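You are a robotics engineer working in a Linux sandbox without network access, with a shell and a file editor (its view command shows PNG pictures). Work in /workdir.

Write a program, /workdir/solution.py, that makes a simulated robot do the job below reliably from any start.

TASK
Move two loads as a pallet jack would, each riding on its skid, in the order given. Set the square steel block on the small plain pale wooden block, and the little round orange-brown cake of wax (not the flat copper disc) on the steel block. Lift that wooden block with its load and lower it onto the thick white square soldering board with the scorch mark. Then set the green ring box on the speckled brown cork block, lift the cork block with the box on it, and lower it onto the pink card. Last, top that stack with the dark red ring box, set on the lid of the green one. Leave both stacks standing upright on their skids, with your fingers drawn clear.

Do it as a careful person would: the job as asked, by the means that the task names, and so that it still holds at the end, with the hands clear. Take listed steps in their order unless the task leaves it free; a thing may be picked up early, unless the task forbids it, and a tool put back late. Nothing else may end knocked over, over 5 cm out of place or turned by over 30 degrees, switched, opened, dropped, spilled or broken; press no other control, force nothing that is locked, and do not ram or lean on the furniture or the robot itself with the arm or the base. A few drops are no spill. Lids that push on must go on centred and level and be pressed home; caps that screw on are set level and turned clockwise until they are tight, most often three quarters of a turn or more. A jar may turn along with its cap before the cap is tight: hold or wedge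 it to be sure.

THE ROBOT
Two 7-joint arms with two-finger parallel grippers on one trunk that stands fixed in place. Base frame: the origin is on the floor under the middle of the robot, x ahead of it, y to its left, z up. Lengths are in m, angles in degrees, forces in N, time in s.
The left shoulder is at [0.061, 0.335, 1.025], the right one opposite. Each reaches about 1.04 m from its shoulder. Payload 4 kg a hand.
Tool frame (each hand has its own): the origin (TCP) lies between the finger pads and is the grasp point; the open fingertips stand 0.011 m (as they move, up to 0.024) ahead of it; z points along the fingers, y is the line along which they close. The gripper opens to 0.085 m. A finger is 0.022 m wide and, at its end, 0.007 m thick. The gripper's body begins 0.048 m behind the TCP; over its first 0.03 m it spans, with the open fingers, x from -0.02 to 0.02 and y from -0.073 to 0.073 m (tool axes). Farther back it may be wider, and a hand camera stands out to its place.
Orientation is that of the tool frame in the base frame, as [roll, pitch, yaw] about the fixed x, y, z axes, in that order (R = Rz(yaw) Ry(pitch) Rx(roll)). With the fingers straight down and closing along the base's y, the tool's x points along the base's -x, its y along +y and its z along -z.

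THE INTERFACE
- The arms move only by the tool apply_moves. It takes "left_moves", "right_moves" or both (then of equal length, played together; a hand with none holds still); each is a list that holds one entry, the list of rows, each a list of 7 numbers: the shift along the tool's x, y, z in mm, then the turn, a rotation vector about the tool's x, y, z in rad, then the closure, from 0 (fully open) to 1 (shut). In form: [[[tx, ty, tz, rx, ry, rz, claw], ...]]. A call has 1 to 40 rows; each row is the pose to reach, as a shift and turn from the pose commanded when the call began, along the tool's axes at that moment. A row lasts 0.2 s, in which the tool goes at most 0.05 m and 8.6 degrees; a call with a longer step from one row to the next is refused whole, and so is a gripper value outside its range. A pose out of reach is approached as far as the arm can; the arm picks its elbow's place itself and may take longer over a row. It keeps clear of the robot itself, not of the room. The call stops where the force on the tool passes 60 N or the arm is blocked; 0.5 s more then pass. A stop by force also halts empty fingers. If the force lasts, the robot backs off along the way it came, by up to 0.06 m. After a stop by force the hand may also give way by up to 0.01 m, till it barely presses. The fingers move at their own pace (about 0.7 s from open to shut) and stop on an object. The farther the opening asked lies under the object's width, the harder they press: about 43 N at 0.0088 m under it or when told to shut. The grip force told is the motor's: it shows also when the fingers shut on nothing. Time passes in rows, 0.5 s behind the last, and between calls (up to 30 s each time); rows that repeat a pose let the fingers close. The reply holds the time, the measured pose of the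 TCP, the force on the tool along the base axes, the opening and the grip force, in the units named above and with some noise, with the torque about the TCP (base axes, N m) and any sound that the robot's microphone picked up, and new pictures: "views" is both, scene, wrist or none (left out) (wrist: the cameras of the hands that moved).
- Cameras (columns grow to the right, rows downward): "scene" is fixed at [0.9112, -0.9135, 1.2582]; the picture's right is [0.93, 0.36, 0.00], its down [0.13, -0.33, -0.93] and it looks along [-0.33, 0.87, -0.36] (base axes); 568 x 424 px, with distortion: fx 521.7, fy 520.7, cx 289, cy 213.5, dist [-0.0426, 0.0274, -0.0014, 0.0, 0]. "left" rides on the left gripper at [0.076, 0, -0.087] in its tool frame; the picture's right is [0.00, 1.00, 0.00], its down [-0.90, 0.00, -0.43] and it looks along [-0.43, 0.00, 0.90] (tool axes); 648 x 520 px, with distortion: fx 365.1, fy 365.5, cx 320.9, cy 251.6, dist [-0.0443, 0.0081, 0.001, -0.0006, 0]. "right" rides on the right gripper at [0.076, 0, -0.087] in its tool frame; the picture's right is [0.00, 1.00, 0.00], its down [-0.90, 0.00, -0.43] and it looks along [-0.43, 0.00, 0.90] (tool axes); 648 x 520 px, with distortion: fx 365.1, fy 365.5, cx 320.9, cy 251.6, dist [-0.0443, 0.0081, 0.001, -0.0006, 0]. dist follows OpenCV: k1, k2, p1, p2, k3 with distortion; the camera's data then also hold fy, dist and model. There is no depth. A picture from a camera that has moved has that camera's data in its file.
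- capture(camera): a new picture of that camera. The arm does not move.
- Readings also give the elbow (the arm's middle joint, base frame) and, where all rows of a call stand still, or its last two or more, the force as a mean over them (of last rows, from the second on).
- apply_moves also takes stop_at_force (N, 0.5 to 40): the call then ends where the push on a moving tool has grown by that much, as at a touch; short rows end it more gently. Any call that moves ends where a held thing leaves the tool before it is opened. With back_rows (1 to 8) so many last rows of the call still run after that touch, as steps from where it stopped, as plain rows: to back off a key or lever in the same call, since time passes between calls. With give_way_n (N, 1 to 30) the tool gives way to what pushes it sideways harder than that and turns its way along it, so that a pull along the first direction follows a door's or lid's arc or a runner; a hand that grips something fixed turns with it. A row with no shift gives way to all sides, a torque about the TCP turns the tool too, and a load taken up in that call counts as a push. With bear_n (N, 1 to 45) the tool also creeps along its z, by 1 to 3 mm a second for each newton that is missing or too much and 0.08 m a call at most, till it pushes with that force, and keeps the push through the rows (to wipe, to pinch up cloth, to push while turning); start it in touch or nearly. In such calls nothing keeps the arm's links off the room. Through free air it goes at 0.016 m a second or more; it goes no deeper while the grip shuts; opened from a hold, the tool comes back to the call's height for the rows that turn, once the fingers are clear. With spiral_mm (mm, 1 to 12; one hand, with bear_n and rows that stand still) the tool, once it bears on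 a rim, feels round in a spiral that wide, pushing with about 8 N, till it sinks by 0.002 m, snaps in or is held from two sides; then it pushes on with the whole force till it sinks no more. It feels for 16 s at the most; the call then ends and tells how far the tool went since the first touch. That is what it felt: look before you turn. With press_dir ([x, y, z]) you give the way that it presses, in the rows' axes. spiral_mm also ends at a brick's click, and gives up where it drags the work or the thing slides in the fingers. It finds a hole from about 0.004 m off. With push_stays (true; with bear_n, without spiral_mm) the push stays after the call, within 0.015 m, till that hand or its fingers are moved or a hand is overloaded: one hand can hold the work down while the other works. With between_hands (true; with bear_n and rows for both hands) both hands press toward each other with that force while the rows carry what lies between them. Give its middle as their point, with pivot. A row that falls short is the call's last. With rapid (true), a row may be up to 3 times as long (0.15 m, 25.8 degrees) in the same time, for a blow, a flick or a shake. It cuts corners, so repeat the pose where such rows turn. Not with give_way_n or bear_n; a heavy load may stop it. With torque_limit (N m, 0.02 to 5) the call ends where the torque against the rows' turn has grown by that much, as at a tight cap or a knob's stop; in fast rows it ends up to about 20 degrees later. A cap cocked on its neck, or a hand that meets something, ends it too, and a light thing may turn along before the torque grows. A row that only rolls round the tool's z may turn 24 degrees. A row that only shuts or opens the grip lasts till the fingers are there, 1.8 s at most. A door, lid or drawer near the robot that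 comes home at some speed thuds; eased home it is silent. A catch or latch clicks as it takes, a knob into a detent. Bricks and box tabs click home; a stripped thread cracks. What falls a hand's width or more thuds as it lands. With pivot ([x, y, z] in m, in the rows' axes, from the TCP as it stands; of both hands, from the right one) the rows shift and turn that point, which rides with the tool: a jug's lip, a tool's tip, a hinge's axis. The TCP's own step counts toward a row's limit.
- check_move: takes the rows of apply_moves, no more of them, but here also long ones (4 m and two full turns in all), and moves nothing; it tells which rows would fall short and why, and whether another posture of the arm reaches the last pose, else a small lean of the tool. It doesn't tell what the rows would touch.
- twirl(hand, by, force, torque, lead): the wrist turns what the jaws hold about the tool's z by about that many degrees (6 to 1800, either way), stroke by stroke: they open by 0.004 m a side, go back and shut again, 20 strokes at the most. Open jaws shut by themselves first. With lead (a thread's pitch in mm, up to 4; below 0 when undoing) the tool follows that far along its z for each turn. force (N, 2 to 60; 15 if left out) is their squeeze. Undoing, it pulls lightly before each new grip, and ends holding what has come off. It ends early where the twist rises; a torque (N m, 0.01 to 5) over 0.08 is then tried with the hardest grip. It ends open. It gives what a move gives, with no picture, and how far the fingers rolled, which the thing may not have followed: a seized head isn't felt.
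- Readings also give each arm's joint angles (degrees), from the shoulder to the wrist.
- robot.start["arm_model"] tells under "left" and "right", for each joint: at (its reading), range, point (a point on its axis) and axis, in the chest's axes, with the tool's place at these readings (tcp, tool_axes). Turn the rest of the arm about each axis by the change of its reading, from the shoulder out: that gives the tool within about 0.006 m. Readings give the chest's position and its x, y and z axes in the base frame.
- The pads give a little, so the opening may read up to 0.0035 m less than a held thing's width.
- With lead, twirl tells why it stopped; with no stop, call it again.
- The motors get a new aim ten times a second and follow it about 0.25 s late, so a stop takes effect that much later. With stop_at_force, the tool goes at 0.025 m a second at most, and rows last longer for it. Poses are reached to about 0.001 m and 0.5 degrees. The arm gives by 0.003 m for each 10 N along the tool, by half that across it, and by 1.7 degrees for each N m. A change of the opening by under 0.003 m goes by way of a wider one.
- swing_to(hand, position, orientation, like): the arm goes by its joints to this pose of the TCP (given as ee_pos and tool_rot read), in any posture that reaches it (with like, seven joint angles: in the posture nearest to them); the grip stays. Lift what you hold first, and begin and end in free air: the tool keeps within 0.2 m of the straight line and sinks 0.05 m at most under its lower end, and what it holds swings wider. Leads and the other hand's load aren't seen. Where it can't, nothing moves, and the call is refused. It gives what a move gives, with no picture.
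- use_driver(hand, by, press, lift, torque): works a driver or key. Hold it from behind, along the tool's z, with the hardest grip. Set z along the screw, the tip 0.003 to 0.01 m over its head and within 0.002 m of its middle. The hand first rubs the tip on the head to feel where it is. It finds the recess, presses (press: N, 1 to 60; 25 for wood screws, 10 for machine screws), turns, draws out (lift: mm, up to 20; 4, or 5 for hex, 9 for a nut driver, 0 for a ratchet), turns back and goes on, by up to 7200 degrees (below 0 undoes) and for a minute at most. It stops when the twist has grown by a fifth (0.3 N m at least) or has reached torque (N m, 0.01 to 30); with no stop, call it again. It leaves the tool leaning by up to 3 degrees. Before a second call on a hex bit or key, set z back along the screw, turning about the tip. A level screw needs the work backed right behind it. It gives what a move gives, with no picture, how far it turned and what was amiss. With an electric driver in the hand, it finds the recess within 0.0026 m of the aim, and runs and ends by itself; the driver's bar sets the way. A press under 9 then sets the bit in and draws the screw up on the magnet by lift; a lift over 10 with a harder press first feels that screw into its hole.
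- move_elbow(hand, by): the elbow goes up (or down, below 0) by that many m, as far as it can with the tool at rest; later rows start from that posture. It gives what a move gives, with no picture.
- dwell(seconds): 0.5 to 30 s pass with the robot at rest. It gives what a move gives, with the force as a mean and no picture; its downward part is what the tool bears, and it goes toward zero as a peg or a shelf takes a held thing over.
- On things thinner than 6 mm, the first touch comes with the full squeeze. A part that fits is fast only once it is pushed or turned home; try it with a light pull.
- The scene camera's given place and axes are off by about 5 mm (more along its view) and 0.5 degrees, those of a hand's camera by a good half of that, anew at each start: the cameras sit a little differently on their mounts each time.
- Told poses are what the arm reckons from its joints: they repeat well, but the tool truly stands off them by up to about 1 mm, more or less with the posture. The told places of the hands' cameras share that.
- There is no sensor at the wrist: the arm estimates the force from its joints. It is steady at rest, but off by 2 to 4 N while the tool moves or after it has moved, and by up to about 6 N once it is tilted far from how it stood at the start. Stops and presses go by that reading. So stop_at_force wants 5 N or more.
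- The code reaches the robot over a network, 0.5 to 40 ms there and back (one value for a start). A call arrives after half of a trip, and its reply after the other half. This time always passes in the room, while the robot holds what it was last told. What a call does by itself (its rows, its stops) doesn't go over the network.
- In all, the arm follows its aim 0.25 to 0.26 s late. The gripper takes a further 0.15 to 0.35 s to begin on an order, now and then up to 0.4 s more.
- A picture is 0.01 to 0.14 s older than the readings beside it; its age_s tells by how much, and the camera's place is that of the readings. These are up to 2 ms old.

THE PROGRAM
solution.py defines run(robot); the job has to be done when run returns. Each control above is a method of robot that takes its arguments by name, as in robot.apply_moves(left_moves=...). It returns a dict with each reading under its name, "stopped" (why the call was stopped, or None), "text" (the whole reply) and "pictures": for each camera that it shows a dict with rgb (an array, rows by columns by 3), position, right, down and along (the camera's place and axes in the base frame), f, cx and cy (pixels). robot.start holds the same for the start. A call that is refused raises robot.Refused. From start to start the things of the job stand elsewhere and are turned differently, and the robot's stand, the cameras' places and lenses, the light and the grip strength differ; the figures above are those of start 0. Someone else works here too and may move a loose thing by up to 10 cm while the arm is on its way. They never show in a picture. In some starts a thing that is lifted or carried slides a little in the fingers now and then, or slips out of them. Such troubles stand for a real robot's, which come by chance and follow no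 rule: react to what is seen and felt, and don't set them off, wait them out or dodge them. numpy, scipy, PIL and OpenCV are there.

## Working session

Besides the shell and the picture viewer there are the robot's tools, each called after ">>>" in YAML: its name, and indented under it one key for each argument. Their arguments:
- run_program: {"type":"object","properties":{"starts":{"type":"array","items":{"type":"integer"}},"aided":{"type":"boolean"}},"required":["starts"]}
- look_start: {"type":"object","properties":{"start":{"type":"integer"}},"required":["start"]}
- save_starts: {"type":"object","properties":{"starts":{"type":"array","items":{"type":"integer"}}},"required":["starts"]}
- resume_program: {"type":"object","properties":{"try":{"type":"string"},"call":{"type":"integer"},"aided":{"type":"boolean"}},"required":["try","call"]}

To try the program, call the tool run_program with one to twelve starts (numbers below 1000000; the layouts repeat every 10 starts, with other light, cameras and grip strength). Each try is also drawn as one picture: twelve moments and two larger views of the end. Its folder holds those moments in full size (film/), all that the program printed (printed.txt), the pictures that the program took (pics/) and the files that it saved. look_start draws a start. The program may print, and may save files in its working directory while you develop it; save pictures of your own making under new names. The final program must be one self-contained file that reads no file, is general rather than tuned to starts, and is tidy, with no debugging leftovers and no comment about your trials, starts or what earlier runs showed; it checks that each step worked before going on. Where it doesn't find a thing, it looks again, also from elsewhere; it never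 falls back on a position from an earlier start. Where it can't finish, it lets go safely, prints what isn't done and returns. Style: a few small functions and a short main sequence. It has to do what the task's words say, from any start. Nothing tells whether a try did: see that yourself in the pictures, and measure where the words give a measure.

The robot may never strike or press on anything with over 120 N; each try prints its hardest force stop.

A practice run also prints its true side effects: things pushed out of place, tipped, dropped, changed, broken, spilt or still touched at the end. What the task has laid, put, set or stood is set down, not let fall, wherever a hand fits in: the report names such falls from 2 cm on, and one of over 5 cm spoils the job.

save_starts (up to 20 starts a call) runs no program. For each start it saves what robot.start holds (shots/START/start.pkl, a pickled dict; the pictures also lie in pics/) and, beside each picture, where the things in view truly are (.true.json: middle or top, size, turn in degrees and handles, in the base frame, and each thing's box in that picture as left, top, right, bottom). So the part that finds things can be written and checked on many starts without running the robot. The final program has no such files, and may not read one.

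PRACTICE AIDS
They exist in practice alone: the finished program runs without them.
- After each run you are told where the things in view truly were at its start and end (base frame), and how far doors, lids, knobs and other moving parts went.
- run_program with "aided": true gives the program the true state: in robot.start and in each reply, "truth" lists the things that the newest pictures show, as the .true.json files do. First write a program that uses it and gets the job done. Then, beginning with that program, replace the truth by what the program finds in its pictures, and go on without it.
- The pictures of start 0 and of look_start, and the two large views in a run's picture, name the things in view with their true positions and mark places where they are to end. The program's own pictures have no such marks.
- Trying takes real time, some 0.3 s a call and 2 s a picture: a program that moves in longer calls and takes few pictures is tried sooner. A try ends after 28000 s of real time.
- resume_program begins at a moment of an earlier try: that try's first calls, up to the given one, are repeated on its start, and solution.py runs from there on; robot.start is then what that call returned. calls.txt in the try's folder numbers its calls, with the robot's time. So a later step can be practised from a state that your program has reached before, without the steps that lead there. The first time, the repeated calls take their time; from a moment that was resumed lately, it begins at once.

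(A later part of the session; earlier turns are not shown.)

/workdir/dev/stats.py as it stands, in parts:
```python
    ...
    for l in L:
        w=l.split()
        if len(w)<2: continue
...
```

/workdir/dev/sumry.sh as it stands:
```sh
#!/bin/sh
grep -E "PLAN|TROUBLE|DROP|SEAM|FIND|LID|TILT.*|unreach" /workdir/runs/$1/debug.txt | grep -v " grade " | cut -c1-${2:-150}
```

```bash
cd /workdir/dev && ./sumry.sh 013_start50 170 | head -70
```

```text
  41.7 PLAN ['steel'] wood left 0.085 [0.587 0.345 0.874 5.041 0.   ] [  0.591   0.186   0.89  -36.768   0.   ]
  90.8 PLAN ['wax'] steel left 0.044 [  0.815   0.197   0.883 -14.552  30.   ] [  0.584   0.188   0.918 -21.427  30.   ]
 105.7 DROP wax 0.001
 105.7 TROUBLE the left hand did not arrive: test drop of wax
 134.4    found wax [0.653 0.159 0.867 0.    0.    0.   ] q 0.87 err [-1.5  0.5  0. ] 0 TILT 180
 134.4 PLAN ['wax'] steel left 0.044 [  0.651   0.16    0.881 -30.      5.   ] [  0.589   0.187   0.916 -21.597   5.   ]
 168.9 PLAN ['wood', 'steel', 'wax'] board right 0.085 [ 0.588  0.183  0.876 53.341 35.   ] [ 0.796 -0.065  0.891 -4.186 35.   ]
 183.7 TROUBLE the wood is not in the fingers
 221.7    found wax [0.591 0.184 0.902 8.403 0.    0.   ] q 1.17 err [-0.4  0.5  0. ] 0 TILT 180
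 221.7 PLAN ['wood', 'steel', 'wax'] board right 0.085 [ 0.589  0.18   0.875 53.669 50.   ] [ 0.794 -0.064  0.89  -4.121 50.   ]
 243.5 DROP wood 0.008
 243.5 TROUBLE the right hand did not arrive: test drop of wood
 274.1    found lying wax [  0.72    0.146   0.873 104.73    0.      0.   ] q 0.43 err [-0.9  2.7  3. ] 88 TILT 91
 274.1    found steel [ 0.714  0.099  0.872 17.526  0.     0.   ] q 0.44 err [-0.1  0.5 -3.5] 1 TILT 5
 274.1    found wood [  0.726   0.027   0.883  15.77   -5.167 -16.749] q 0.65 err [-2.   2.9  0. ] -1 TILT 16
 274.1 PLAN ['steel'] wood left 0.085 [  0.713   0.101   0.877 -72.474  25.   ] [ 0.723  0.026  0.907 15.77  25.   ]
 334.3 TROUBLE the steel is not as it should be
 359.5    found lying wax [  0.72    0.144   0.873 104.665   0.      0.   ] q 0.55 err [-0.9  1.2  3. ] 88 TILT 91
 359.5    found steel [ 0.71   0.089  0.876 15.954  0.     0.   ] q 0.34 err [-1.   1.  -5.5] -1 TILT 18
 359.5    found wood [  0.726   0.027   0.883  15.661  -5.167 -16.749] q 0.42 err [-2.2  2.9  0. ] -0 TILT 16
 359.5 PLAN ['steel'] wood left 0.085 [  0.709   0.092   0.881 -74.046  25.   ] [ 0.723  0.026  0.907 15.661 25.   ]
 409.0 TROUBLE the steel is not as it should be
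 435.2    found lying wax [ 0.72   0.145  0.873 97.914  0.     0.   ] q 0.52 err [-1.1  1.6  3. ] 81 TILT 91
 435.2    found wood [  0.722   0.025   0.883  13.583  -5.167 -16.749] q 0.55 err [-1.8  3.2  0. ] -0 TILT 17
 435.2 PLAN ['steel'] wood left 0.085 [  0.705   0.093   0.881 -75.538  30.   ] [  0.721   0.029   0.907 -76.417  30.   ]
 486.5 TROUBLE the steel is not as it should be
 512.2    found lying wax [  0.72    0.145   0.873 105.571   0.      0.   ] q 0.49 err [-0.6  1.8  3. ] 89 TILT 91
 512.2    found wood [  0.722   0.025   0.883  14.02   -5.167 -16.749] q 0.67 err [-1.7  2.9  0. ] -1 TILT 17
 512.2 PLAN ['steel'] wood left 0.085 [  0.705   0.101   0.879 -74.627  55.   ] [ 0.717  0.024  0.905 14.02  55.   ]
 556.3 TROUBLE the steel is not as it should be
 577.0    found lying wax [  0.719   0.145   0.873 105.537   0.      0.   ] q 0.57 err [-1.6  1.7  3. ] 89 TILT 91
 577.0    found steel [  0.719   0.047   0.896  15.616  -5.167 -16.749] q 0.51 err [-2.   3.7  0.8] -1 TILT 16
 577.0    found wood [  0.722   0.026   0.883  13.802  -5.167 -16.749] q 0.60 err [-1.7  3.5  1. ] -1 TILT 16
 577.0    unreachable left [  0.719   0.048   0.901 -74.384  35.   ] [  0.721   0.03    0.907 -76.198  35.   ]
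 577.0    unreachable left [  0.719   0.048   0.901 -74.384  40.   ] [  0.721   0.03    0.907 -76.198  40.   ]
 577.0    unreachable left [  0.718   0.05    0.9   -74.384  55.   ] [ 0.717  0.024  0.905 13.802 55.   ]
 577.0    unreachable left [  0.719   0.047   0.901 -74.384  30.   ] [  0.721   0.029   0.907 -76.198  30.   ]
 577.0    unreachable left [  0.718   0.049   0.901 -74.384  45.   ] [  0.721   0.03    0.907 -76.198  45.   ]
 577.0    unreachable left [  0.719   0.048   0.901 -74.384  35.   ] [ 0.718  0.025  0.907 13.802 35.   ]
 577.0    unreachable left [  0.718   0.049   0.9   -74.384  50.   ] [  0.721   0.031   0.906 -76.198  50.   ]
 577.0    unreachable left [  0.719   0.047   0.901 -74.384  30.   ] [ 0.719  0.025  0.907 13.802 30.   ]
 577.0    unreachable left [  0.719   0.047   0.901 -74.384  25.   ] [  0.722   0.028   0.907 -76.198  25.   ]
 577.0    unreachable left [  0.719   0.048   0.901 -74.384  40.   ] [ 0.718  0.024  0.907 13.802 40.   ]
 577.0    unreachable left [  0.719   0.047   0.901 -74.384  25.   ] [ 0.719  0.025  0.907 13.802 25.   ]
 577.0    unreachable left [  0.718   0.049   0.901 -74.384  45.   ] [ 0.717  0.024  0.907 13.802 45.   ]
 577.0    unreachable left [  0.718   0.05    0.9   -74.384  55.   ] [  0.721   0.031   0.905 -76.198  55.   ]
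 577.0    unreachable left [  0.719   0.046   0.901 -74.384  20.   ] [  0.722   0.028   0.907 -76.198  20.   ]
 577.0    unreachable left [  0.718   0.049   0.9   -74.384  50.   ] [ 0.717  0.024  0.906 13.802 50.   ]
 577.0    unreachable left [  0.719   0.048   0.901 -74.384  35.   ] [  0.721   0.03    0.907 -76.198  35.   ]
 577.0    unreachable left [  0.719   0.048   0.901 -74.384  40.   ] [  0.721   0.03    0.907 -76.198  40.   ]
 577.0    unreachable left [  0.719   0.047   0.901 -74.384  30.   ] [  0.721   0.029   0.907 -76.198  30.   ]
 577.0    unreachable left [  0.719   0.046   0.901 -74.384  20.   ] [ 0.72   0.025  0.907 13.802 20.   ]
 577.0    unreachable left [  0.718   0.049   0.901 -74.384  45.   ] [  0.721   0.03    0.907 -76.198  45.   ]
 577.0    unreachable left [  0.718   0.049   0.9   -74.384  50.   ] [  0.721   0.031   0.906 -76.198  50.   ]
 577.0    unreachable left [  0.719   0.047   0.901 -74.384  25.   ] [  0.722   0.028   0.907 -76.198  25.   ]
 577.0 PLAN ['steel'] wood right 0.085 [ 0.714  0.042  0.9   15.616 55.   ] [ 0.717  0.024  0.905 13.802 55.   ]
 607.1 TROUBLE the steel is not in the fingers
 640.2    found lying wax [ 0.72   0.14   0.873 96.105  0.     0.   ] q 0.43 err [-0.7 -2.9  3. ] 79 TILT 91
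 640.2    found steel [0.708 0.098 0.872 8.811 0.    0.   ] q 0.41 err [-0.1  1.4 -3.5] -0 TILT 6
 640.2    found wood [  0.723   0.022   0.883   7.786  -5.167 -16.749] q 0.66 err [-1.7  3.2  0. ] -0 TILT 17
 640.2    unreachable left [  0.707   0.102   0.877 -81.189  30.   ] [ 0.72   0.022  0.907  7.786 30.   ]
 640.2    unreachable left [  0.707   0.102   0.877 -81.189  35.   ] [ 0.719  0.022  0.907  7.786 35.   ]
 640.2    unreachable left [  0.707   0.101   0.877 -81.189  25.   ] [ 0.72   0.022  0.907  7.786 25.   ]
 640.2    unreachable left [  0.707   0.103   0.877 -81.189  40.   ] [ 0.719  0.022  0.907  7.786 40.   ]
 640.2    unreachable left [  0.707   0.102   0.877 -81.189  35.   ] [  0.723   0.026   0.907 -82.214  35.   ]
 640.2    unreachable left [  0.707   0.103   0.877 -81.189  40.   ] [  0.723   0.027   0.907 -82.214  40.   ]
 640.2    unreachable left [  0.707   0.102   0.877 -81.189  30.   ] [  0.723   0.026   0.907 -82.214  30.   ]
 640.2    unreachable left [  0.707   0.103   0.877 -81.189  45.   ] [  0.723   0.027   0.907 -82.214  45.   ]
 640.2    unreachable left [  0.708   0.101   0.877 -81.189  20.   ] [ 0.721  0.022  0.907  7.786 20.   ]
 640.2    unreachable left [  0.707   0.103   0.877 -81.189  45.   ] [ 0.718  0.021  0.907  7.786 45.   ]
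```

View /workdir/runs/013_start50/film.png

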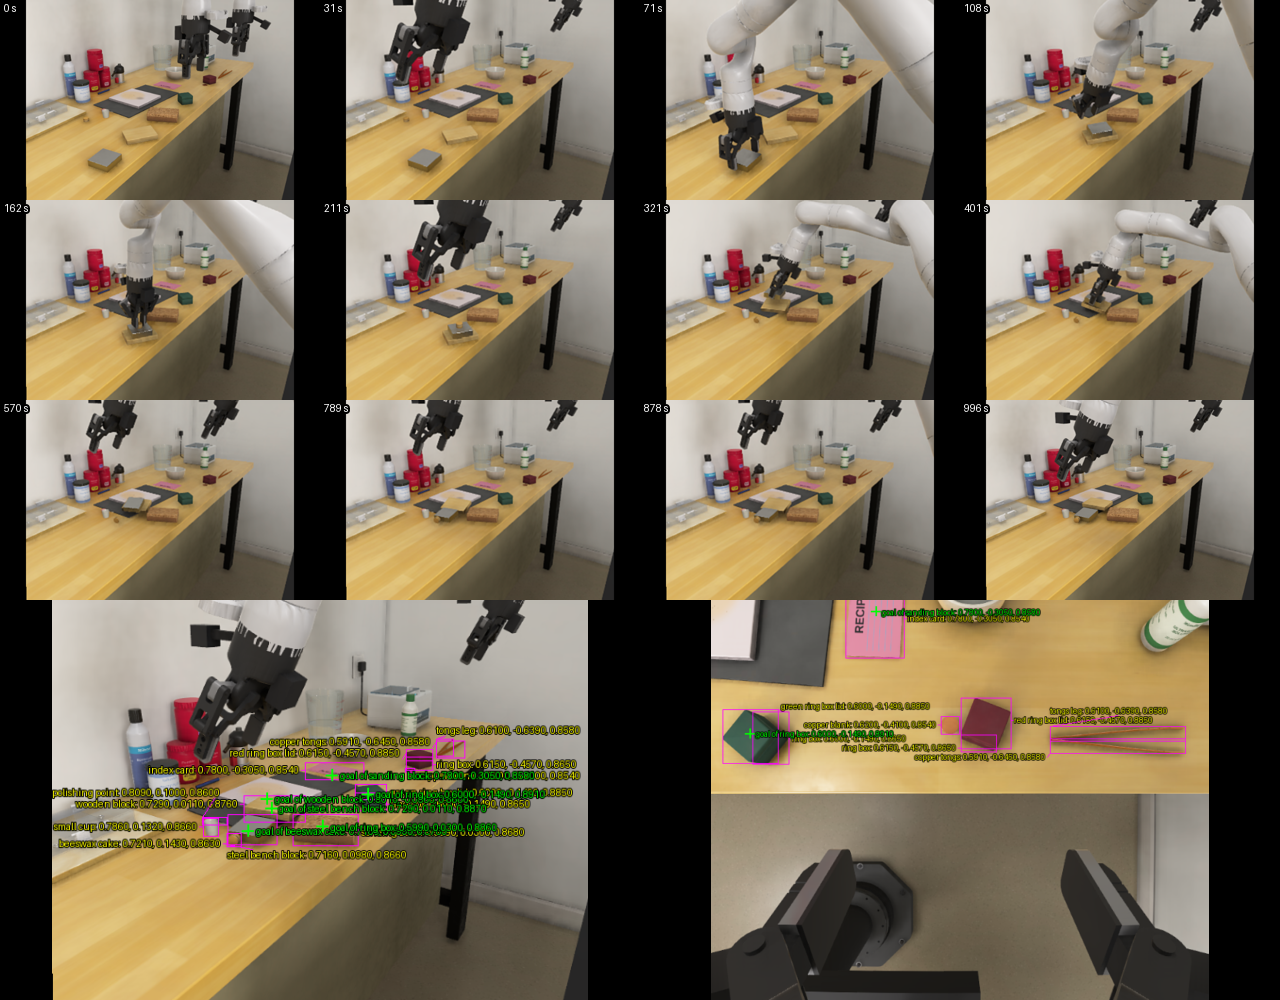

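```bash
cd /workdir/dev && ./sumry.sh 013_start53 170 | grep -v unreach | head -60; echo; ./sumry.sh 013_start54 170 | grep -v unreach | head -60
```

```text
  42.0 PLAN ['steel'] wood left 0.085 [ 0.575  0.342  0.876 43.686 10.   ] [ 0.68   0.151  0.892  7.224 10.   ]
  93.2 PLAN ['wax'] steel left 0.044 [ 0.706  0.369  0.882  0.176 15.   ] [ 0.677  0.151  0.917 -7.605 15.   ]
 107.0 DROP wax 0.007
 107.0 TROUBLE the left hand did not arrive: test drop of wax
 135.9    found lying wax [ 0.684  0.195  0.889 96.386  0.     0.   ] q 0.56 err [2.3 0.1 3. ] 88 TILT 91
 135.9 PLAN ['lying wax'] steel left 0.044 [  0.684   0.196   0.9   -83.614   5.   ] [  0.613   0.276   0.878 -30.     55.   ]
 159.3 TROUBLE the fingers met something beside the lying wax
 188.9   FIND wax 0.32 [0.546 0.534 0.874 0.    0.    0.   ]
 188.9    found wax [0.547 0.536 0.867 0.    0.    0.   ] q 0.24 err [-135.5  341.4  -19. ] 0 TILT 91
 188.9 PLAN ['wax'] steel left 0.044 [ 0.543  0.535  0.882 15.    15.   ] [ 0.678  0.151  0.917 -7.605 15.   ]
 203.7 TROUBLE the wax is not as it should be
 227.5    found lying wax [  0.685   0.195   0.889 100.848   0.      0.   ] q 0.38 err [2.6 0.1 3. ] -87 TILT 91
 227.5 PLAN ['lying wax'] steel left 0.044 [  0.684   0.196   0.9   -79.152   5.   ] [  0.613   0.273   0.878 -30.     55.   ]
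 248.5 TROUBLE the fingers met something beside the lying wax
 276.6    found lying wax [ 0.685  0.195  0.889 98.734  0.     0.   ] q 0.54 err [3.4 0.2 3. ] -89 TILT 91
 276.6 PLAN ['lying wax'] steel left 0.044 [ 0.686  0.194  0.9   98.734  5.   ] [ 0.613  0.257  0.878 30.    55.   ]
 317.8 TROUBLE the lying wax has been moved to stand it up
 345.3 PLAN ['wax'] steel left 0.044 [  0.619   0.263   0.882 -14.943  15.   ] [ 0.679  0.149  0.917 -8.63  15.   ]
 381.1 PLAN ['wood', 'steel', 'wax'] board left 0.085 [  0.686   0.156   0.875 -82.982  45.   ] [ 0.798 -0.063  0.89  -4.056 45.   ]
 398.1 DROP wood 0.004
 398.1 TROUBLE the left hand did not arrive: test drop of wood
 428.8    found wax [ 0.761  0.034  0.919 -0.261  0.3   -9.876] q 1.04 err [0.8 2.2 5.3] 0 TILT 10
 428.8    found steel [ 0.761  0.026  0.907 53.095  0.3   -9.876] q 0.54 err [0.5 2.7 5.1] 0 TILT 10
 428.8    found wood [  0.759   0.024   0.888 144.3     0.3    -9.876] q 0.60 err [1.6 2.6 4.8] -1 TILT 10
 428.8 PLAN ['wood', 'steel', 'wax'] board left 0.085 [  0.755   0.024   0.88  -35.7    45.   ] [ 0.8   -0.063  0.89  -3.927 45.   ]
 488.7 PLAN ['green'] cork right 0.074 [  0.622  -0.183   0.884 -20.598  10.   ] [  0.577   0.025   0.914 -14.435  10.   ]
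 503.9 DROP green 0.007
 503.9 TROUBLE the right hand did not arrive: test drop of green
 533.7   FIND green 0.33 [ 0.58  -0.08   0.892 80.267 -2.017 -2.622]
 533.7   FIND lying green 0.56 [ 0.58  -0.077  0.907 80.114 -2.677  0.403]
 533.7   SEAM lying green -0.292
 533.7    found lying green [  0.58   -0.076   0.903 260.114   0.      0.   ] q 0.34 err [ 0.2 -2.9  1. ] 4 TILT 90
 533.7 PLAN ['lying green'] cork right 0.074 [  0.58   -0.078   0.891 -99.886 -15.   ] [ 0.618  0.2    0.885  0.    55.   ]
 597.3 TROUBLE the lying green has been moved to stand it up
 626.8   FIND lying green 0.27 [ 0.625  0.195  0.892 88.156  5.498 -0.005]
 626.8   SEAM green 0.007
 626.8 PLAN ['green'] cork left 0.074 [ 0.624  0.2    0.883 -0.146  5.   ] [  0.578   0.025   0.913 -14.037   5.   ]
 676.2 PLAN ['cork', 'green'] card right 0.085 [ 0.579  0.022  0.889 75.963 15.   ] [ 0.71  -0.288  0.891  0.112 15.   ]
 710.5 PLAN ['red'] green right 0.074 [ 0.616 -0.34   0.884 77.63  15.   ] [ 0.709 -0.288  0.952 -0.763 15.   ]
 728.3 DROP red 0.005
 728.3 TROUBLE the right hand did not arrive: test drop of red
 756.7   FIND lying red 0.33 [ 0.592 -0.31   0.891 85.841 -2.241 -4.686]
 756.7   SEAM red -0.050
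 756.7    found upturned red [ 0.593 -0.304  0.889 85.398  0.     0.   ] q 0.46 err [  1.1   1.8 -11. ] -1 TILT 180
 756.7 PLAN ['upturned red'] green right 0.074 [  0.596  -0.304   0.884  -4.602 -15.   ] [ 0.632  0.194  0.89  30.    55.   ]
 811.1 TROUBLE the upturned red has been moved to stand it up
 839.8   FIND red 0.27 [ 0.645  0.2    0.904 29.914  4.319 -2.39 ]
 839.8   FIND lying red 0.63 [ 0.638  0.196  0.905 30.458  0.125  0.132]
 839.8   SEAM lying red 0.168
 839.8    found lying red [ 0.638  0.196  0.903 30.458  0.     0.   ] q 0.57 err [7.2 3.  1. ] -90 TILT 90
 839.8 PLAN ['lying red'] green left 0.074 [ 0.639  0.196  0.89  30.458 -5.   ] [  0.415  -0.191   0.888 -60.     55.   ]
 906.1 TROUBLE the lying red has been moved to stand it up
 935.3   FIND red 0.03 [ 0.938  0.255  0.889 -0.219  0.     0.   ]
 935.3   FIND lying red 0.00 [ 0.881 -0.521  0.967 91.968 -3.993  3.272]
 935.3   SEAM red 0.001
 935.3 TROUBLE the red is not to be seen
 986.0   FIND red 0.21 [0.917 0.301 0.952 0.219 0.    0.   ]
 986.0   FIND lying red 0.03 [ 0.935  0.312  0.924 90.     0.     0.   ]
 986.0   SEAM red 0.009
 986.0 TROUBLE the red is not to be seen

  41.7 PLAN ['steel'] wood left 0.085 [ 0.718  0.439  0.876  3.879 15.   ] [  0.713   0.239   0.892 -26.889  15.   ]
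  67.6 TROUBLE the steel is not as it should be
  91.2 PLAN ['steel'] wood left 0.085 [ 0.716  0.439  0.877  3.879 30.   ] [  0.711   0.24    0.893 -26.889  30.   ]
 120.3 PLAN ['wax'] steel left 0.044 [  0.628   0.248   0.882 -15.61   15.   ] [  0.712   0.239   0.917 -12.231  15.   ]
 132.7 DROP wax 0.003
 132.7 TROUBLE the left hand did not arrive: test drop of wax
 162.3    found wax [ 0.649  0.267  0.867 -0.09   0.     0.   ] q 0.85 err [-2.3 -1.1  0. ] -0 TILT 180
 162.3 PLAN ['wax'] steel left 0.044 [  0.646   0.269   0.882 -30.09   15.   ] [  0.711   0.239   0.917 -12.402  15.   ]
 195.2 PLAN ['wood', 'steel', 'wax'] board right 0.085 [ 0.713  0.235  0.875 63.439 50.   ] [ 0.796 -0.114  0.89  -4.04  50.   ]
 214.4 DROP wood 0.008
 214.4 TROUBLE the right hand did not arrive: test drop of wood
 245.2    found steel [ 0.774  0.041  0.872 12.604  0.     0.   ] q 0.36 err [-2.2  1.5 -9.5] 1 TILT 17
 245.2    found wood [  0.777  -0.024   0.889  11.156  -6.336 -20.431] q 0.42 err [-4.   4.1  2.5] -1 TILT 23
 245.2 PLAN ['steel'] wood left 0.085 [  0.773   0.046   0.877 -77.396  45.   ] [ 0.772 -0.025  0.912 11.156 45.   ]
 312.1 TROUBLE the steel is not as it should be
 337.7   FIND steel 0.41 [  0.815   0.011   0.901   4.17    1.54  -10.705]
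 337.7    found steel [ 0.813  0.008  0.906  5.537 11.266 10.302] q 0.20 err [-4.8 -3.6 11.2] 2 TILT 9
 337.7    found wood [ 0.816 -0.003  0.883 92.856 11.266 10.302] q 0.15 err [29.5 12.6  3.1] 83 TILT 9
 337.7 PLAN ['wax'] steel left 0.044 [  0.743   0.121   0.882 -30.248  40.   ] [  0.807   0.014   0.934 -39.463  40.   ]
 374.9 TROUBLE the way onto the steel is not as it should be
 419.3    found steel [ 0.814  0.013  0.899  3.439 -1.489 -8.979] q 0.42 err [-3.9  0.9  4.9] -1 TILT 9
 419.3    found wood [ 0.783 -0.014  0.884  9.683 -1.489 -8.979] q 0.44 err [-4.1  1.8  3.7] -0 TILT 9
 419.3 PLAN ['steel'] wood right 0.085 [ 0.81   0.011  0.904  3.439 40.   ] [ 0.778 -0.015  0.908  9.683 40.   ]
 467.0 TROUBLE the steel is not as it should be
 492.8    found steel [ 0.82   0.005  0.901  4.08  -1.489 -8.979] q 0.39 err [-4.4 -0.3  5.5] -1 TILT 9
 492.8    found wood [ 0.787 -0.011  0.884  5.745 -1.489 -8.979] q 0.56 err [-4.2  1.8  3.7] -0 TILT 9
 492.8 PLAN ['steel'] wood right 0.085 [ 0.815  0.003  0.906  4.08  40.   ] [ 0.782 -0.012  0.908  5.745 40.   ]
 511.2 TROUBLE the steel is not as it should be
 536.9    found steel [ 0.821  0.005  0.901  4.652 -1.489 -8.979] q 0.32 err [-3.  -0.1  5.5] -0 TILT 9
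 536.9    found wood [ 0.788 -0.011  0.884  6.073 -1.489 -8.979] q 0.57 err [-3.5  2.2  3.7] 0 TILT 9
 536.9 PLAN ['steel'] wood right 0.085 [ 0.817  0.003  0.906  4.652 40.   ] [ 0.783 -0.011  0.908  6.073 40.   ]
 557.5 TROUBLE the steel is not as it should be
 584.2    found steel [ 0.819  0.005  0.901  3.455 -1.489 -8.979] q 0.36 err [-5.4  0.3  5.8] -2 TILT 9
 584.2    found wood [ 0.787 -0.011  0.884  6.292 -1.489 -8.979] q 0.57 err [-4.1  2.3  3.7] 0 TILT 9
 584.2 PLAN ['steel'] wood right 0.085 [ 0.814  0.004  0.906  3.455 40.   ] [ 0.782 -0.011  0.908  6.292 40.   ]
 617.1 PLAN ['wax'] steel left 0.044 [  0.749   0.124   0.882 -60.337  40.   ] [  0.781  -0.002   0.931 -53.741  40.   ]
 635.7 TROUBLE the way onto the steel is not as it should be
 675.9    found steel [ 0.816  0.008  0.9   -2.316 -0.702 -9.911] q 0.46 err [-3.4  2.2  4.1] -0 TILT 9
 675.9    found wood [ 0.796 -0.007  0.883  1.75  -0.702 -9.911] q 0.41 err [-3.4  1.8  3.8] -0 TILT 9
 675.9 PLAN ['steel'] wood left 0.085 [ 0.811  0.007  0.904 -2.316 45.   ] [ 0.791 -0.007  0.906  1.75  45.   ]
 727.6 PLAN ['wax'] steel left 0.044 [ 0.743  0.115  0.882  0.164 40.   ] [  0.789   0.      0.931 -43.295  40.   ]
 765.9 PLAN ['wood', 'steel', 'wax'] board right 0.085 [ 0.793 -0.009  0.88   1.75  35.   ] [ 0.797 -0.114  0.891 -3.976 35.   ]
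 770.7 TROUBLE the wood is not as it should be
 796.3    found wax [  0.797  -0.001   0.916 -43.295  -0.702  -9.911] q 0.37 err [-5.   6.5 22.7] -0 TILT 9
 796.3    found steel [  0.797  -0.003   0.902 -42.782  -0.702  -9.911] q 0.00 err [-53.5 -55.6  19.3] -39 TILT 21
 796.3    found wood [ 0.8   -0.004  0.883 -2.516 -0.702 -9.911] q 0.46 err [-3.9  2.   3.8] 0 TILT 9
 796.3 PLAN ['steel', 'wax'] wood right 0.085 [ 0.794 -0.008  0.906 47.218 45.   ] [ 0.795 -0.004  0.906 -2.516 45.   ]
 812.6 TROUBLE the steel is not in the fingers
 842.8    found wax [ 0.807 -0.014  0.871 -0.913  0.     0.   ] q 0.00 err [  4.5  -7.3 -22. ] -0 TILT 9
 842.8    found steel [  0.847   0.056   0.885  -2.969   1.505 -20.931] q 0.49 err [-4.1  3.4  2.5] 1 TILT 21
 842.8    found wood [ 0.799 -0.004  0.883 -2.625 -0.702 -9.911] q 0.51 err [-4.6  2.2  3.8] 0 TILT 9
 842.8 PLAN ['steel'] wood left 0.085 [ 0.842  0.053  0.877 -2.969 45.   ] [ 0.794 -0.004  0.906 -2.625 45.   ]
 870.2 TROUBLE the steel is not in the fingers
 905.0    found wax [ 0.809 -0.017  0.871 -0.913  0.     0.   ] q 0.00 err [  3.8  -8.8 -22. ] -0 TILT 9
 905.0    found steel [  0.849   0.061   0.885  -2.798   1.505 -20.931] q 0.45 err [-3.   2.4  3.5] 0 TILT 18
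 905.0    found wood [ 0.802 -0.005  0.883 -2.407 -0.702 -9.911] q 0.55 err [-3.1  1.6  3.8] 1 TILT 9
 905.0 PLAN ['steel'] wood left 0.085 [ 0.845  0.058  0.877 -2.798 35.   ] [ 0.798 -0.005  0.907 -2.407 35.   ]
 919.0 TROUBLE the steel is not in the fingers
 953.5    found wax [ 0.808 -0.019  0.871 -0.913  0.     0.   ] q 0.00 err [  2.5 -10.9 -22. ] -0 TILT 9
 953.5    found steel [ 0.852  0.06   0.872 86.355  0.     0.   ] q 0.37 err [-1.5 -1.6 -2.5] 0 TILT 4
```

View /workdir/runs/013_start54/film.png

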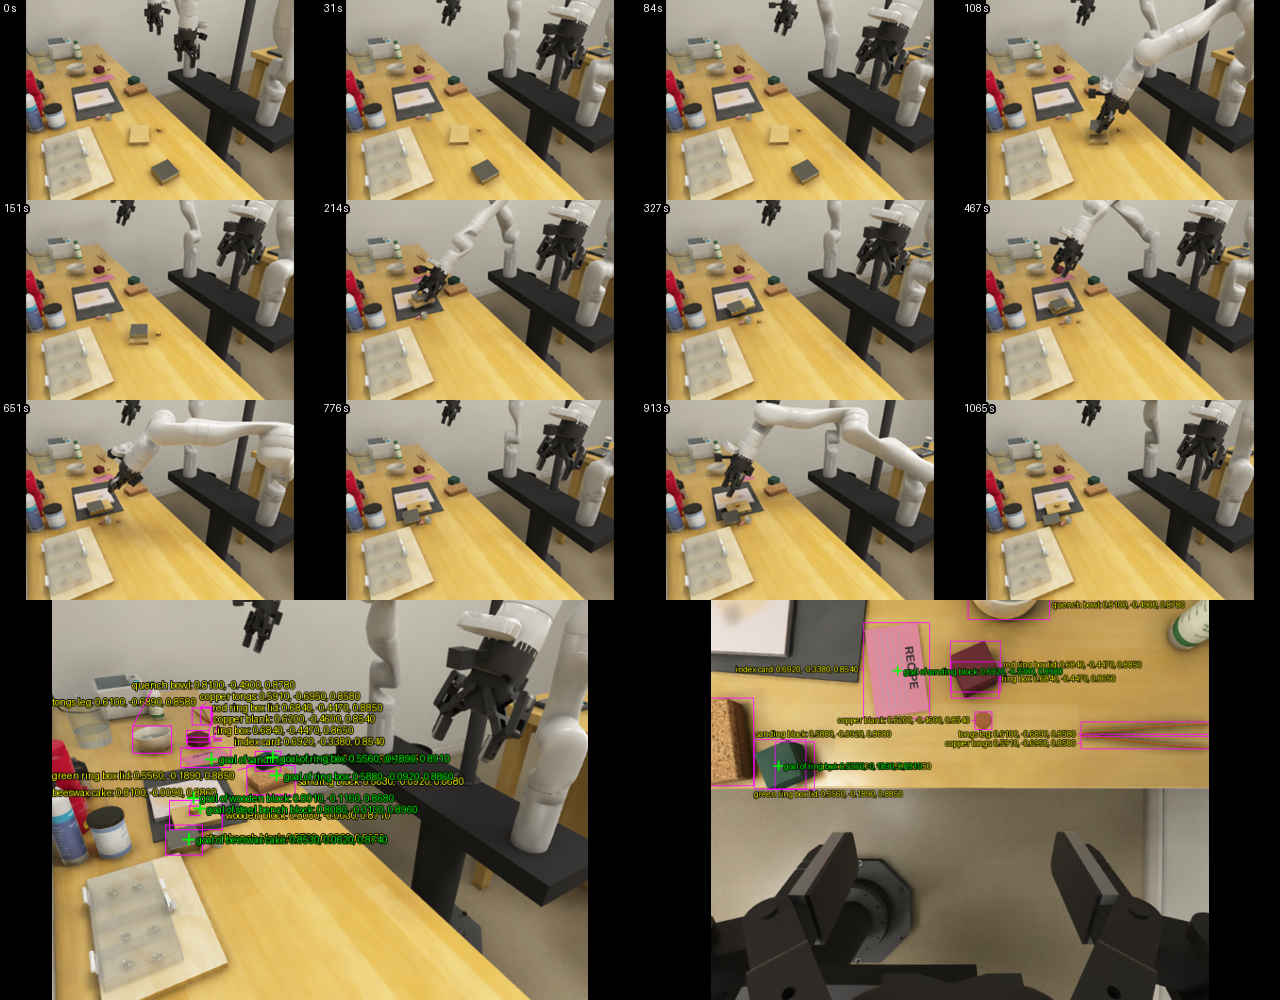

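```bash
cd /workdir/dev && grep -A10 "839.8 LOCATE" ../runs/013_start53/debug.txt | cut -c1-150; sed -n '/41.7 PLAN/,/67.6 TROUBLE/p' ../runs/013_start54/debug.txt | cut -c1-170; grep -h "LOCATE" ../runs/013*/debug.txt | awk '{print $4}' | sort -n | tr '\n' ' '; grep -h "found slate" ../runs/01[0-3]*/debug.txt | awk '{print}' | grep -v "err \[ *-\?[0-9]\.[0-9]\? *-\?[0-9]\.[0-9]\? " | cut -c1-130 | head -30
```

```text
 839.8 LOCATE 135 20 s missing ['red'] undone ['red']
 839.8    found wax [ 0.805 -0.056  0.917 31.117  0.     0.   ] q 1.01 err [2.5 0.7 0. ] 0
 839.8    found lying red [ 0.638  0.196  0.903 30.458  0.     0.   ] q 0.57 err [7.2 3.  1. ] -90 TILT 90
 839.8    found green [  0.713  -0.288   0.921 -91.201   0.      0.   ] q 0.37 err [1.8 0.3 0. ] -0
 839.8    found steel [ 0.807 -0.064  0.903 85.839  0.     0.   ] q 0.39 err [ 2.3 -0.8  0.5] 1
 839.8    found cork [ 0.709 -0.286  0.885 -0.187  0.     0.   ] q 0.68 err [1.6 2.3 0. ] -0
 839.8    found wood [  0.807  -0.065   0.884 177.427   0.      0.   ] q 0.45 err [ 2.9 -0.7  0. ] 0
 839.8    found card [ 0.712 -0.288  0.855 -0.194  0.     0.   ] q 0.09 err [1.6 1.8 0. ] -0
 839.8    found board [  0.803  -0.063   0.868 175.944   0.      0.   ] q 0.51 err [2.2 2.5 0.5] -0
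 839.8    found slate [ 0.794 -0.077  0.857 84.415  0.     0.   ] q 0.54 err [2.4 0.8 0. ] -90
 839.8    unreachable left [  0.641   0.197   0.891  30.458 -15.   ] [  0.41   -0.194   0.885 -30.     55.   ]
  41.7 PLAN ['steel'] wood left 0.085 [ 0.718  0.439  0.876  3.879 15.   ] [  0.713   0.239   0.892 -26.889  15.   ]
  67.6    move l [ 0.719  0.437  1.005  3.5   15.1  ] off [ 0.3 -1.5 -1. ] F [-2.3, -2.8, 0.2] w 0.0851 0.1   
  67.6   grade 8 steel 0.28 upd err [-1.7 -2.1  0.5] -0
  67.6 TROUBLE the steel is not as it should be
2 2 2 2 2 3 3 4 5 6 6 6 8 8 8 8 8 8 9 11 11 11 11 11 13 13 13 13 14 15 15 16 17 18 18 18 19 19 19 19 19 20 20 21 21 21 22 22 22 22 23 23 23 25 29 29 29 30 31 31 32 33 34 36 
```

```bash
cd /workdir/dev && python stats.py '013*' | cut -c1-170 | head -70; sed -n '/135.9 PLAN/,/159.3 TROUBLE/p' ../runs/013_start53/debug.txt | cut -c1-190
```

```text
 135.9 PLAN ['lying wax'] steel left 0.044 [  0.684   0.196   0.9   -83.614   5.   ] [  0.613   0.276   0.878 -30.     55.   ]
 155.2    move l [  0.685   0.197   1.032 -83.4     5.1  ] off [0.7 0.8 1.4] F [-1.9, -2.4, 1.7] w 0.0852 0.1   
 155.2   grade 24 lying wax 0.99 upd err [ 2.2 -0.1  3. ] 89 TILT 91
 157.0    move l [  0.684   0.196   0.93  -83.      5.   ] off [-0.6 -0.3 -0.7] F [-0.6, -0.7, 2.3] w 0.0444 0.0   
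 157.0   grade 25 lying wax 0.61  err [ 2.2 -0.1  3. ] 89 TILT 91
 159.3    move l [  0.685   0.196   0.909 -83.      5.3  ] off [ 0.8 -0.   8.6] F [-1.8, -1.8, 2.4] w 0.0444 0.1  stopped in row 8 (left hand): the force on the tool changed by as much as w 
 159.3 TROUBLE the fingers met something beside the lying waxTraceback (most recent call last):
  File "/workdir/dev/stats.py", line 17, in <module>
    G[(step,tag+(str(k) if tag=='take' else ''),w[3])].append((float(w[4]),e,d[-10:],i))
                                                               ~~~~~^^^^^^
ValueError: could not convert string to float: 'green'
```

```bash
cd /workdir/dev && sed -i "s/        w=l.split()/        w=l.replace('lying ','lying_').replace('upturned ','upturned_').split()/" stats.py && python stats.py '013*' | cut -c1-150; echo; python stats.py '010*' | cut -c1-150
```

```text
cork check green n 2 low [0.57, 0.6] med 0.6 maxerr 2.5 absent 
cork deliver card n 2 low [0.83, 0.89] med 0.89 maxerr 7.9 absent 
cork take1 green n 3 low [0.58, 0.62, 0.71] med 0.62 maxerr 2.1 absent 
cork take2 cork n 3 low [0.26, 0.39, 0.64] med 0.39 maxerr 3.3 absent 
cork take2 green n 3 low [0.54, 0.56, 0.74] med 0.56 maxerr 2.1 absent 
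cork take3 cork n 3 low [0.36, 0.37, 0.53] med 0.37 maxerr 3.3 absent 
cork take3 green n 3 low [0.2, 0.2, 0.26] med 0.2 maxerr 2.1 absent 
green check green n 4 low [0.57, 0.57, 0.58] med 0.58 maxerr 1.1 absent 
green deliver cork n 2 low [0.51, 0.71] med 0.71 maxerr 3.3 absent 
green take1 green n 5 low [0.59, 0.65, 0.71] med 0.71 maxerr 1.8 absent 
green take2 green n 4 low [0.53, 0.54, 0.55] med 0.55 maxerr 1.8 absent [0.0]
green take3 green n 4 low [0.36, 0.41, 0.43] med 0.43 maxerr 1.8 absent 
lying_green take1 lying_green n 2 low [0.51, 0.59] med 0.59 maxerr 4.0 absent 
lying_green take2 lying_green n 2 low [0.46, 0.49] med 0.49 maxerr 4.0 absent 
lying_green take3 lying_green n 2 low [0.12, 0.45] med 0.45 maxerr 4.0 absent 
lying_red take1 lying_red n 4 low [0.54, 0.59, 0.61] med 0.61 maxerr 6.0 absent 
lying_red take2 lying_red n 4 low [0.43, 0.5, 0.51] med 0.51 maxerr 6.0 absent 
lying_red take3 lying_red n 4 low [0.0, 0.01, 0.05] med 0.05 maxerr 6.0 absent 
lying_wax take1 lying_wax n 3 low [0.51, 0.99, 1.01] med 0.99 maxerr 2.3 absent 
lying_wax take2 lying_wax n 3 low [0.61, 0.67, 0.68] med 0.67 maxerr 2.3 absent 
lying_wax take3 lying_wax n 1 low [0.66] med 0.66 maxerr 2.3 absent 
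red check red n 2 low [0.52, 0.54] med 0.54 maxerr 1.5 absent 
red take1 red n 3 low [0.58, 0.63, 0.73] med 0.63 maxerr 1.3 absent 
red take2 red n 3 low [0.53, 0.55, 0.65] med 0.55 maxerr 1.3 absent 
red take3 red n 3 low [0.28, 0.35, 0.49] med 0.35 maxerr 1.3 absent 
steel check steel n 4 low [0.51, 0.56, 0.59] med 0.59 maxerr 2.0 absent [0.0, 0.0, 0.0, 0.2, 0.0, 0.0, -0.02, 0.05, 0.21, 0.21]
steel check wax n 0 low [] med  maxerr 0 absent [-0.0, 0.0]
steel deliver wood n 16 low [0.25, 0.28, 0.28] med 0.5 maxerr 7.0 absent 
steel take1 steel n 29 low [0.27, 0.28, 0.28] med 0.59 maxerr 5.4 absent 
steel take1 wax n 3 low [0.65, 1.15, 1.25] med 1.15 maxerr 3.5 absent 
steel take2 steel n 28 low [0.19, 0.22, 0.32] med 0.5 maxerr 5.4 absent [-0.0]
steel take2 wax n 3 low [0.72, 0.87, 0.98] med 0.87 maxerr 3.5 absent 
steel take3 steel n 19 low [0.23, 0.28, 0.33] med 0.45 maxerr 5.4 absent [-0.0]
steel take3 wax n 3 low [0.65, 0.81, 0.92] med 0.81 maxerr 3.5 absent 
upturned_red take1 upturned_red n 2 low [0.54, 0.6] med 0.6 maxerr 0.8 absent 
upturned_red take2 upturned_red n 2 low [0.39, 0.43] med 0.43 maxerr 0.8 absent 
upturned_red take3 upturned_red n 2 low [0.11, 0.19] med 0.19 maxerr 0.8 absent 
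wax check wax n 5 low [0.79, 0.96, 0.97] med 0.97 maxerr 3.6 absent 
wax deliver steel n 5 low [0.08, 0.36, 0.58] med 0.58 maxerr 4.8 absent [0.01, 0.06]
wax take1 wax n 11 low [0.44, 0.52, 0.52] med 0.62 maxerr 3.4 absent [0.11]
wax take2 wax n 11 low [0.23, 0.3, 0.38] med 0.65 maxerr 3.4 absent 
wax take3 wax n 11 low [0.28, 0.31, 0.37] med 0.54 maxerr 3.4 absent 
wood check steel n 1 low [0.6] med 0.6 maxerr 1.0 absent [0.19]
wood check wax n 2 low [1.42, 1.46] med 1.46 maxerr 1.2 absent 
wood deliver board n 2 low [0.75, 0.85] med 0.85 maxerr 3.2 absent 
wood take1 steel n 7 low [0.4, 0.49, 0.52] med 0.58 maxerr 2.8 absent [0.0]
wood take1 wax n 8 low [0.78, 0.88, 0.95] med 1.24 maxerr 2.7 absent 
wood take2 steel n 7 low [0.49, 0.51, 0.52] med 0.53 maxerr 2.8 absent 
wood take2 wax n 7 low [0.97, 0.99, 1.03] med 1.07 maxerr 2.2 absent 
wood take2 wood n 7 low [0.35, 0.4, 0.45] med 0.5 maxerr 7.7 absent 
wood take3 steel n 7 low [0.25, 0.38, 0.47] med 0.55 maxerr 2.8 absent 
wood take3 wax n 7 low [0.82, 0.83, 1.05] med 1.06 maxerr 2.2 absent 
wood take3 wood n 7 low [0.2, 0.25, 0.35] med 0.44 maxerr 7.7 absent 
board False qmin [0.5, 0.6] errmax [np.float64(1.8), np.float64(2.2)]
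board True qmin [0.34, 0.46] errmax [np.float64(2.8), np.float64(2.9)]
card False qmin [0.74, 0.79] errmax [np.float64(1.9), np.float64(2.1)]
card True qmin [0.07, 0.07] errmax [np.float64(8.4), np.float64(8.5)]
cork False qmin [0.49, 0.53] errmax [np.float64(2.7), np.float64(2.8)]
cork True qmin [0.41, 0.42] errmax [np.float64(3.6), np.float64(4.3)]
green False qmin [0.49, 0.5] errmax [np.float64(1.7), np.float64(1.8)]
green True qmin [0.35, 0.35] errmax [np.float64(2.7), np.float64(2.9)]
lying_green True qmin [0.34, 0.4] errmax [np.float64(2.9), np.float64(3.6)]
lying_red True qmin [0.49, 0.5] errmax [np.float64(7.2), np.float64(7.3)]
lying_wax True qmin [0.32, 0.34] errmax [np.float64(4.1), np.float64(4.2)]
red False qmin [0.59, 0.6] errmax [np.float64(2.1), np.float64(2.4)]
red True qmin [0.45, 0.49] errmax [np.float64(2.4), np.float64(2.4)]
slate False qmin [0.62, 0.63] errmax [np.float64(1.7), np.float64(1.7)]
slate True qmin [0.51, 0.52] errmax [np.float64(2.5), np.float64(2.7)]
steel False qmin [0.59, 0.6] errmax [np.float64(2.1), np.float64(2.2)]
steel True qmin [0.0, 0.2] errmax [np.float64(11.2), np.float64(55.6)]
upturned_red True qmin [0.46, 0.58] errmax [np.float64(11.0), np.float64(11.0)]
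wax False qmin [0.74, 0.83] errmax [np.float64(2.3), np.float64(2.7)]
wax True qmin [0.0, 0.0] errmax [np.float64(22.7), np.float64(341.4)]
wood False qmin [0.48, 0.54] errmax [np.float64(2.1), np.float64(2.7)]
wood True qmin [0.15, 0.28] errmax [np.float64(8.0), np.float64(29.5)]

cork check green n 8 low [0.48, 0.53, 0.54] med 0.6 maxerr 2.3 absent 
cork deliver card n 6 low [0.8, 0.8, 0.84] med 0.86 maxerr 2.8 absent 
cork take1 green n 9 low [0.54, 0.6, 0.64] med 0.65 maxerr 1.5 absent 
cork take2 cork n 9 low [0.23, 0.31, 0.33] med 0.38 maxerr 3.3 absent 
cork take2 green n 9 low [0.52, 0.53, 0.55] med 0.61 maxerr 1.5 absent 
cork take3 cork n 9 low [0.27, 0.32, 0.33] med 0.45 maxerr 3.3 absent 
cork take3 green n 9 low [0.06, 0.24, 0.33] med 0.38 maxerr 1.5 absent 
green check green n 16 low [0.5, 0.51, 0.54] med 0.65 maxerr 2.9 absent 
green deliver cork n 8 low [0.43, 0.51, 0.52] med 0.71 maxerr 3.3 absent 
green take1 green n 9 low [0.51, 0.61, 0.61] med 0.71 maxerr 1.5 absent 
green take2 green n 8 low [0.5, 0.52, 0.53] med 0.57 maxerr 1.5 absent [0.0]
green take3 green n 8 low [0.33, 0.35, 0.43] med 0.48 maxerr 1.5 absent 
red check red n 16 low [0.45, 0.49, 0.52] med 0.63 maxerr 2.3 absent 
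red deliver green n 6 low [0.37, 0.42, 0.44] med 0.48 maxerr 2.3 absent 
red take1 red n 8 low [0.56, 0.62, 0.63] med 0.69 maxerr 2.1 absent 
red take2 red n 8 low [0.49, 0.53, 0.54] med 0.55 maxerr 2.1 absent 
red take3 red n 8 low [0.38, 0.41, 0.43] med 0.5 maxerr 2.1 absent 
steel check steel n 8 low [0.49, 0.54, 0.55] med 0.59 maxerr 1.6 absent 
steel deliver wood n 8 low [0.44, 0.45, 0.48] med 0.52 maxerr 3.0 absent 
steel take1 steel n 10 low [0.47, 0.47, 0.53] med 0.58 maxerr 1.5 absent 
steel take2 steel n 8 low [0.37, 0.47, 0.53] med 0.54 maxerr 1.5 absent [-0.01, -0.0]
steel take3 steel n 8 low [0.33, 0.5, 0.51] med 0.51 maxerr 1.5 absent 
wax check wax n 8 low [0.89, 0.99, 1.01] med 1.03 maxerr 1.6 absent 
wax deliver steel n 9 low [0.2, 0.23, 0.33] med 0.53 maxerr 2.6 absent 
wax take1 wax n 9 low [0.5, 0.6, 0.66] med 0.77 maxerr 2.1 absent 
wax take2 wax n 9 low [0.25, 0.31, 0.31] med 0.39 maxerr 2.1 absent 
wax take3 wax n 9 low [0.24, 0.35, 0.4] med 0.42 maxerr 2.1 absent 
wood check steel n 8 low [0.5, 0.52, 0.52] med 0.54 maxerr 2.5 absent 
wood check wax n 8 low [1.42, 1.44, 1.46] med 1.48 maxerr 2.2 absent 
wood deliver board n 8 low [0.66, 0.74, 0.74] med 0.82 maxerr 2.8 absent 
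wood take1 steel n 8 low [0.41, 0.48, 0.58] med 0.61 maxerr 1.7 absent 
wood take1 wax n 8 low [1.05, 1.16, 1.26] med 1.38 maxerr 1.7 absent 
wood take2 steel n 8 low [0.37, 0.42, 0.44] med 0.55 maxerr 1.7 absent 
wood take2 wax n 8 low [1.02, 1.03, 1.12] med 1.23 maxerr 1.7 absent 
wood take2 wood n 8 low [0.21, 0.23, 0.44] med 0.54 maxerr 2.8 absent 
wood take3 steel n 8 low [0.29, 0.34, 0.46] med 0.52 maxerr 1.7 absent 
wood take3 wax n 8 low [0.84, 1.0, 1.13] med 1.23 maxerr 1.7 absent 
wood take3 wood n 8 low [0.18, 0.27, 0.28] med 0.32 maxerr 2.8 absent 
board False qmin [0.51, 0.55] errmax [np.float64(1.9), np.float64(2.1)]
board True qmin [0.43, 0.46] errmax [np.float64(2.5), np.float64(2.8)]
card False qmin [0.57, 0.58] errmax [np.float64(2.4), np.float64(2.8)]
card True qmin [0.17, 0.4] errmax [np.float64(2.8), np.float64(3.1)]
cork False qmin [0.41, 0.49] errmax [np.float64(3.0), np.float64(3.0)]
cork True qmin [0.33, 0.53] errmax [np.float64(3.3), np.float64(4.3)]
green False qmin [0.41, 0.51] errmax [np.float64(1.8), np.float64(2.9)]
green True qmin [0.0, 0.0] errmax [np.float64(3.0), np.float64(3.3)]
red False qmin [0.51, 0.53] errmax [np.float64(1.8), np.float64(2.7)]
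red True qmin [0.31, 0.35] errmax [np.float64(2.8), np.float64(3.3)]
slate False qmin [0.43, 0.57] errmax [np.float64(2.0), np.float64(3.0)]
slate True qmin [0.44, 0.5] errmax [np.float64(2.0), np.float64(2.4)]
steel False qmin [0.51, 0.56] errmax [np.float64(2.4), np.float64(2.9)]
steel True qmin [0.41, 0.42] errmax [np.float64(2.2), np.float64(2.6)]
wax False qmin [0.56, 0.7] errmax [np.float64(2.7), np.float64(3.1)]
wax True qmin [0.71, 0.74] errmax [np.float64(2.5), np.float64(2.9)]
wood False qmin [0.5, 0.51] errmax [np.float64(2.6), np.float64(3.0)]
wood True qmin [0.39, 0.39] errmax [np.float64(2.8), np.float64(4.7)]
```

```bash
cd /workdir/dev && sed -n '/^class Fit/,/def slide/p' main_v1.py; sed -n '/^class Fit/,/def slide/p' ../runs/012_start54/solution.py
```

```text
class Fit:
    """Matches one thing's edges and colour to some views."""

    def __init__(self, name, views, covers=()):
        self.name, self.round = name, name == "wax"
        self.layers = [(view, view.clear(covers), view.like(name)) for view in views]

    def sides(self, places):
        """For each place and side, the summed edge match and how much of the side is in view."""
        rim, normal = outline(self.name)
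        bevel = BEVEL.get(self.name, 0)
        top, foot = (placed(rim - [0, 0, depth], places) for depth in (bevel, SIZE[self.name][2] - bevel))
        out, tangent = (placed(v, places) - places[:, None, :3] for v in (normal, np.cross([0, 0, 1], normal)))
        total, seen = np.zeros((2, *top.shape[:2]))
        for view, clear, _ in self.layers:
            if view.sample(clear, np.array([top[0], foot[0]])).any():
                facing = 0.5 * ((out * (view.eye - foot)).sum(-1) > 0.01)
                for points, weight in ((top, 1 - facing), (foot, facing)):
                    weight = weight * view.sample(clear, points)
                    total += weight * view.along(points, tangent)
                    seen += weight
        return total.reshape(len(places), 4, -1).mean(2), seen.reshape(len(places), 4, -1).mean(2)

    def score(self, places, start):
        total, seen = self.sides(places)
        stray = (places - start) / [0.018, 0.018, 0.1, 27, 130, 130]
        return total.sum(1) / (seen.sum(1) + 0.5) - (stray ** 2).sum(1)

    def hidden(self, place):
        return self.sides(place[None])[1].max() <= 0.12

    def quality(self, place, sides=3):
        """Grade of the match: enough sides must be in view, each with its edge, and the top have its colour."""
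        total, seen = (a[0] for a in self.sides(place[None]))
        match = (total / (seen + 0.05))[seen > 0.12]
        if len(match) < sides:
            return 0
        face = placed(np.vstack([outline(self.name)[0] * s for s in (0.3, 0.55, 0.75, 0.85)]), place[None])
        right = sum(view.sample(clear * like, face).sum() for view, clear, like in self.layers)
        shown = sum(view.sample(clear, face).sum() for view, clear, _ in self.layers)
        colour = min(1, (right + 2) / (shown + 2) / 0.7)
        return colour * (match.mean() + match.min()) / 2 / CONTRAST.get(self.name, 1)

    def slide(self, start, reach=0.005):
class Fit:
    """Matches one thing's edges and colour to some views."""

    def __init__(self, name, views, covers=()):
        self.name, self.covers, self.round = name, covers, name == "wax"
        self.layers = [(view, view.clear(covers), view.like(name)) for view in views]

    def sides(self, places):
        """For each place and side, the summed edge match and how much of the side is in view."""
        rim, normal = outline(self.name)
        bevel = BEVEL.get(self.name) or BEVEL.get(kind(self.name), 0)
        top, foot = (placed(rim - [0, 0, depth], places) for depth in (bevel, SIZE[self.name][2] - bevel))
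        out, tangent = (placed(v, places) - places[:, None, :3] for v in (normal, np.cross([0, 0, 1], normal)))
        total, seen = np.zeros((2, *top.shape[:2]))
        for view, clear, _ in self.layers:
            if view.sample(clear, np.array([top[0], foot[0]])).any():
                facing = 0.5 * ((out * (view.eye - foot)).sum(-1) > 0.01)
                for points, weight in ((top, 1 - facing), (foot, facing)):
                    weight = weight * view.sample(clear, points)
                    total += weight * view.along(points, tangent)
                    seen += weight
        return total.reshape(len(places), 4, -1).mean(2), seen.reshape(len(places), 4, -1).mean(2)

    def score(self, places, start):
        total, seen = self.sides(places)
        stray = (places - start) / [0.018, 0.018, 0.1, 27, 130, 130]
        return total.sum(1) / (seen.sum(1) + 0.5) - (stray ** 2).sum(1)

    def hidden(self, place):
        return self.sides(place[None])[1].max() <= 0.12

    def quality(self, place, sides=3):
        """Grade of the match: enough sides must be in view, each with its edge, and the top have its colour."""
        total, seen = (a[0] for a in self.sides(place[None]))
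        match = (total / (seen + 0.05))[seen > 0.12]
        if len(match) < sides:
            return 0
        face = placed(np.vstack([outline(self.name)[0] * s for s in (0.3, 0.55, 0.75, 0.85)]), place[None])
        right = sum(view.sample(clear * like, face).sum() for view, clear, like in self.layers)
        shown = sum(view.sample(clear, face).sum() for view, clear, _ in self.layers)
        colour = min(1, (right + 2) / (shown + 2) / 0.7)
        return colour * (match.mean() + match.min()) / 2 / CONTRAST.get(kind(self.name), 1)

    def slide(self, start, reach=0.005):
```

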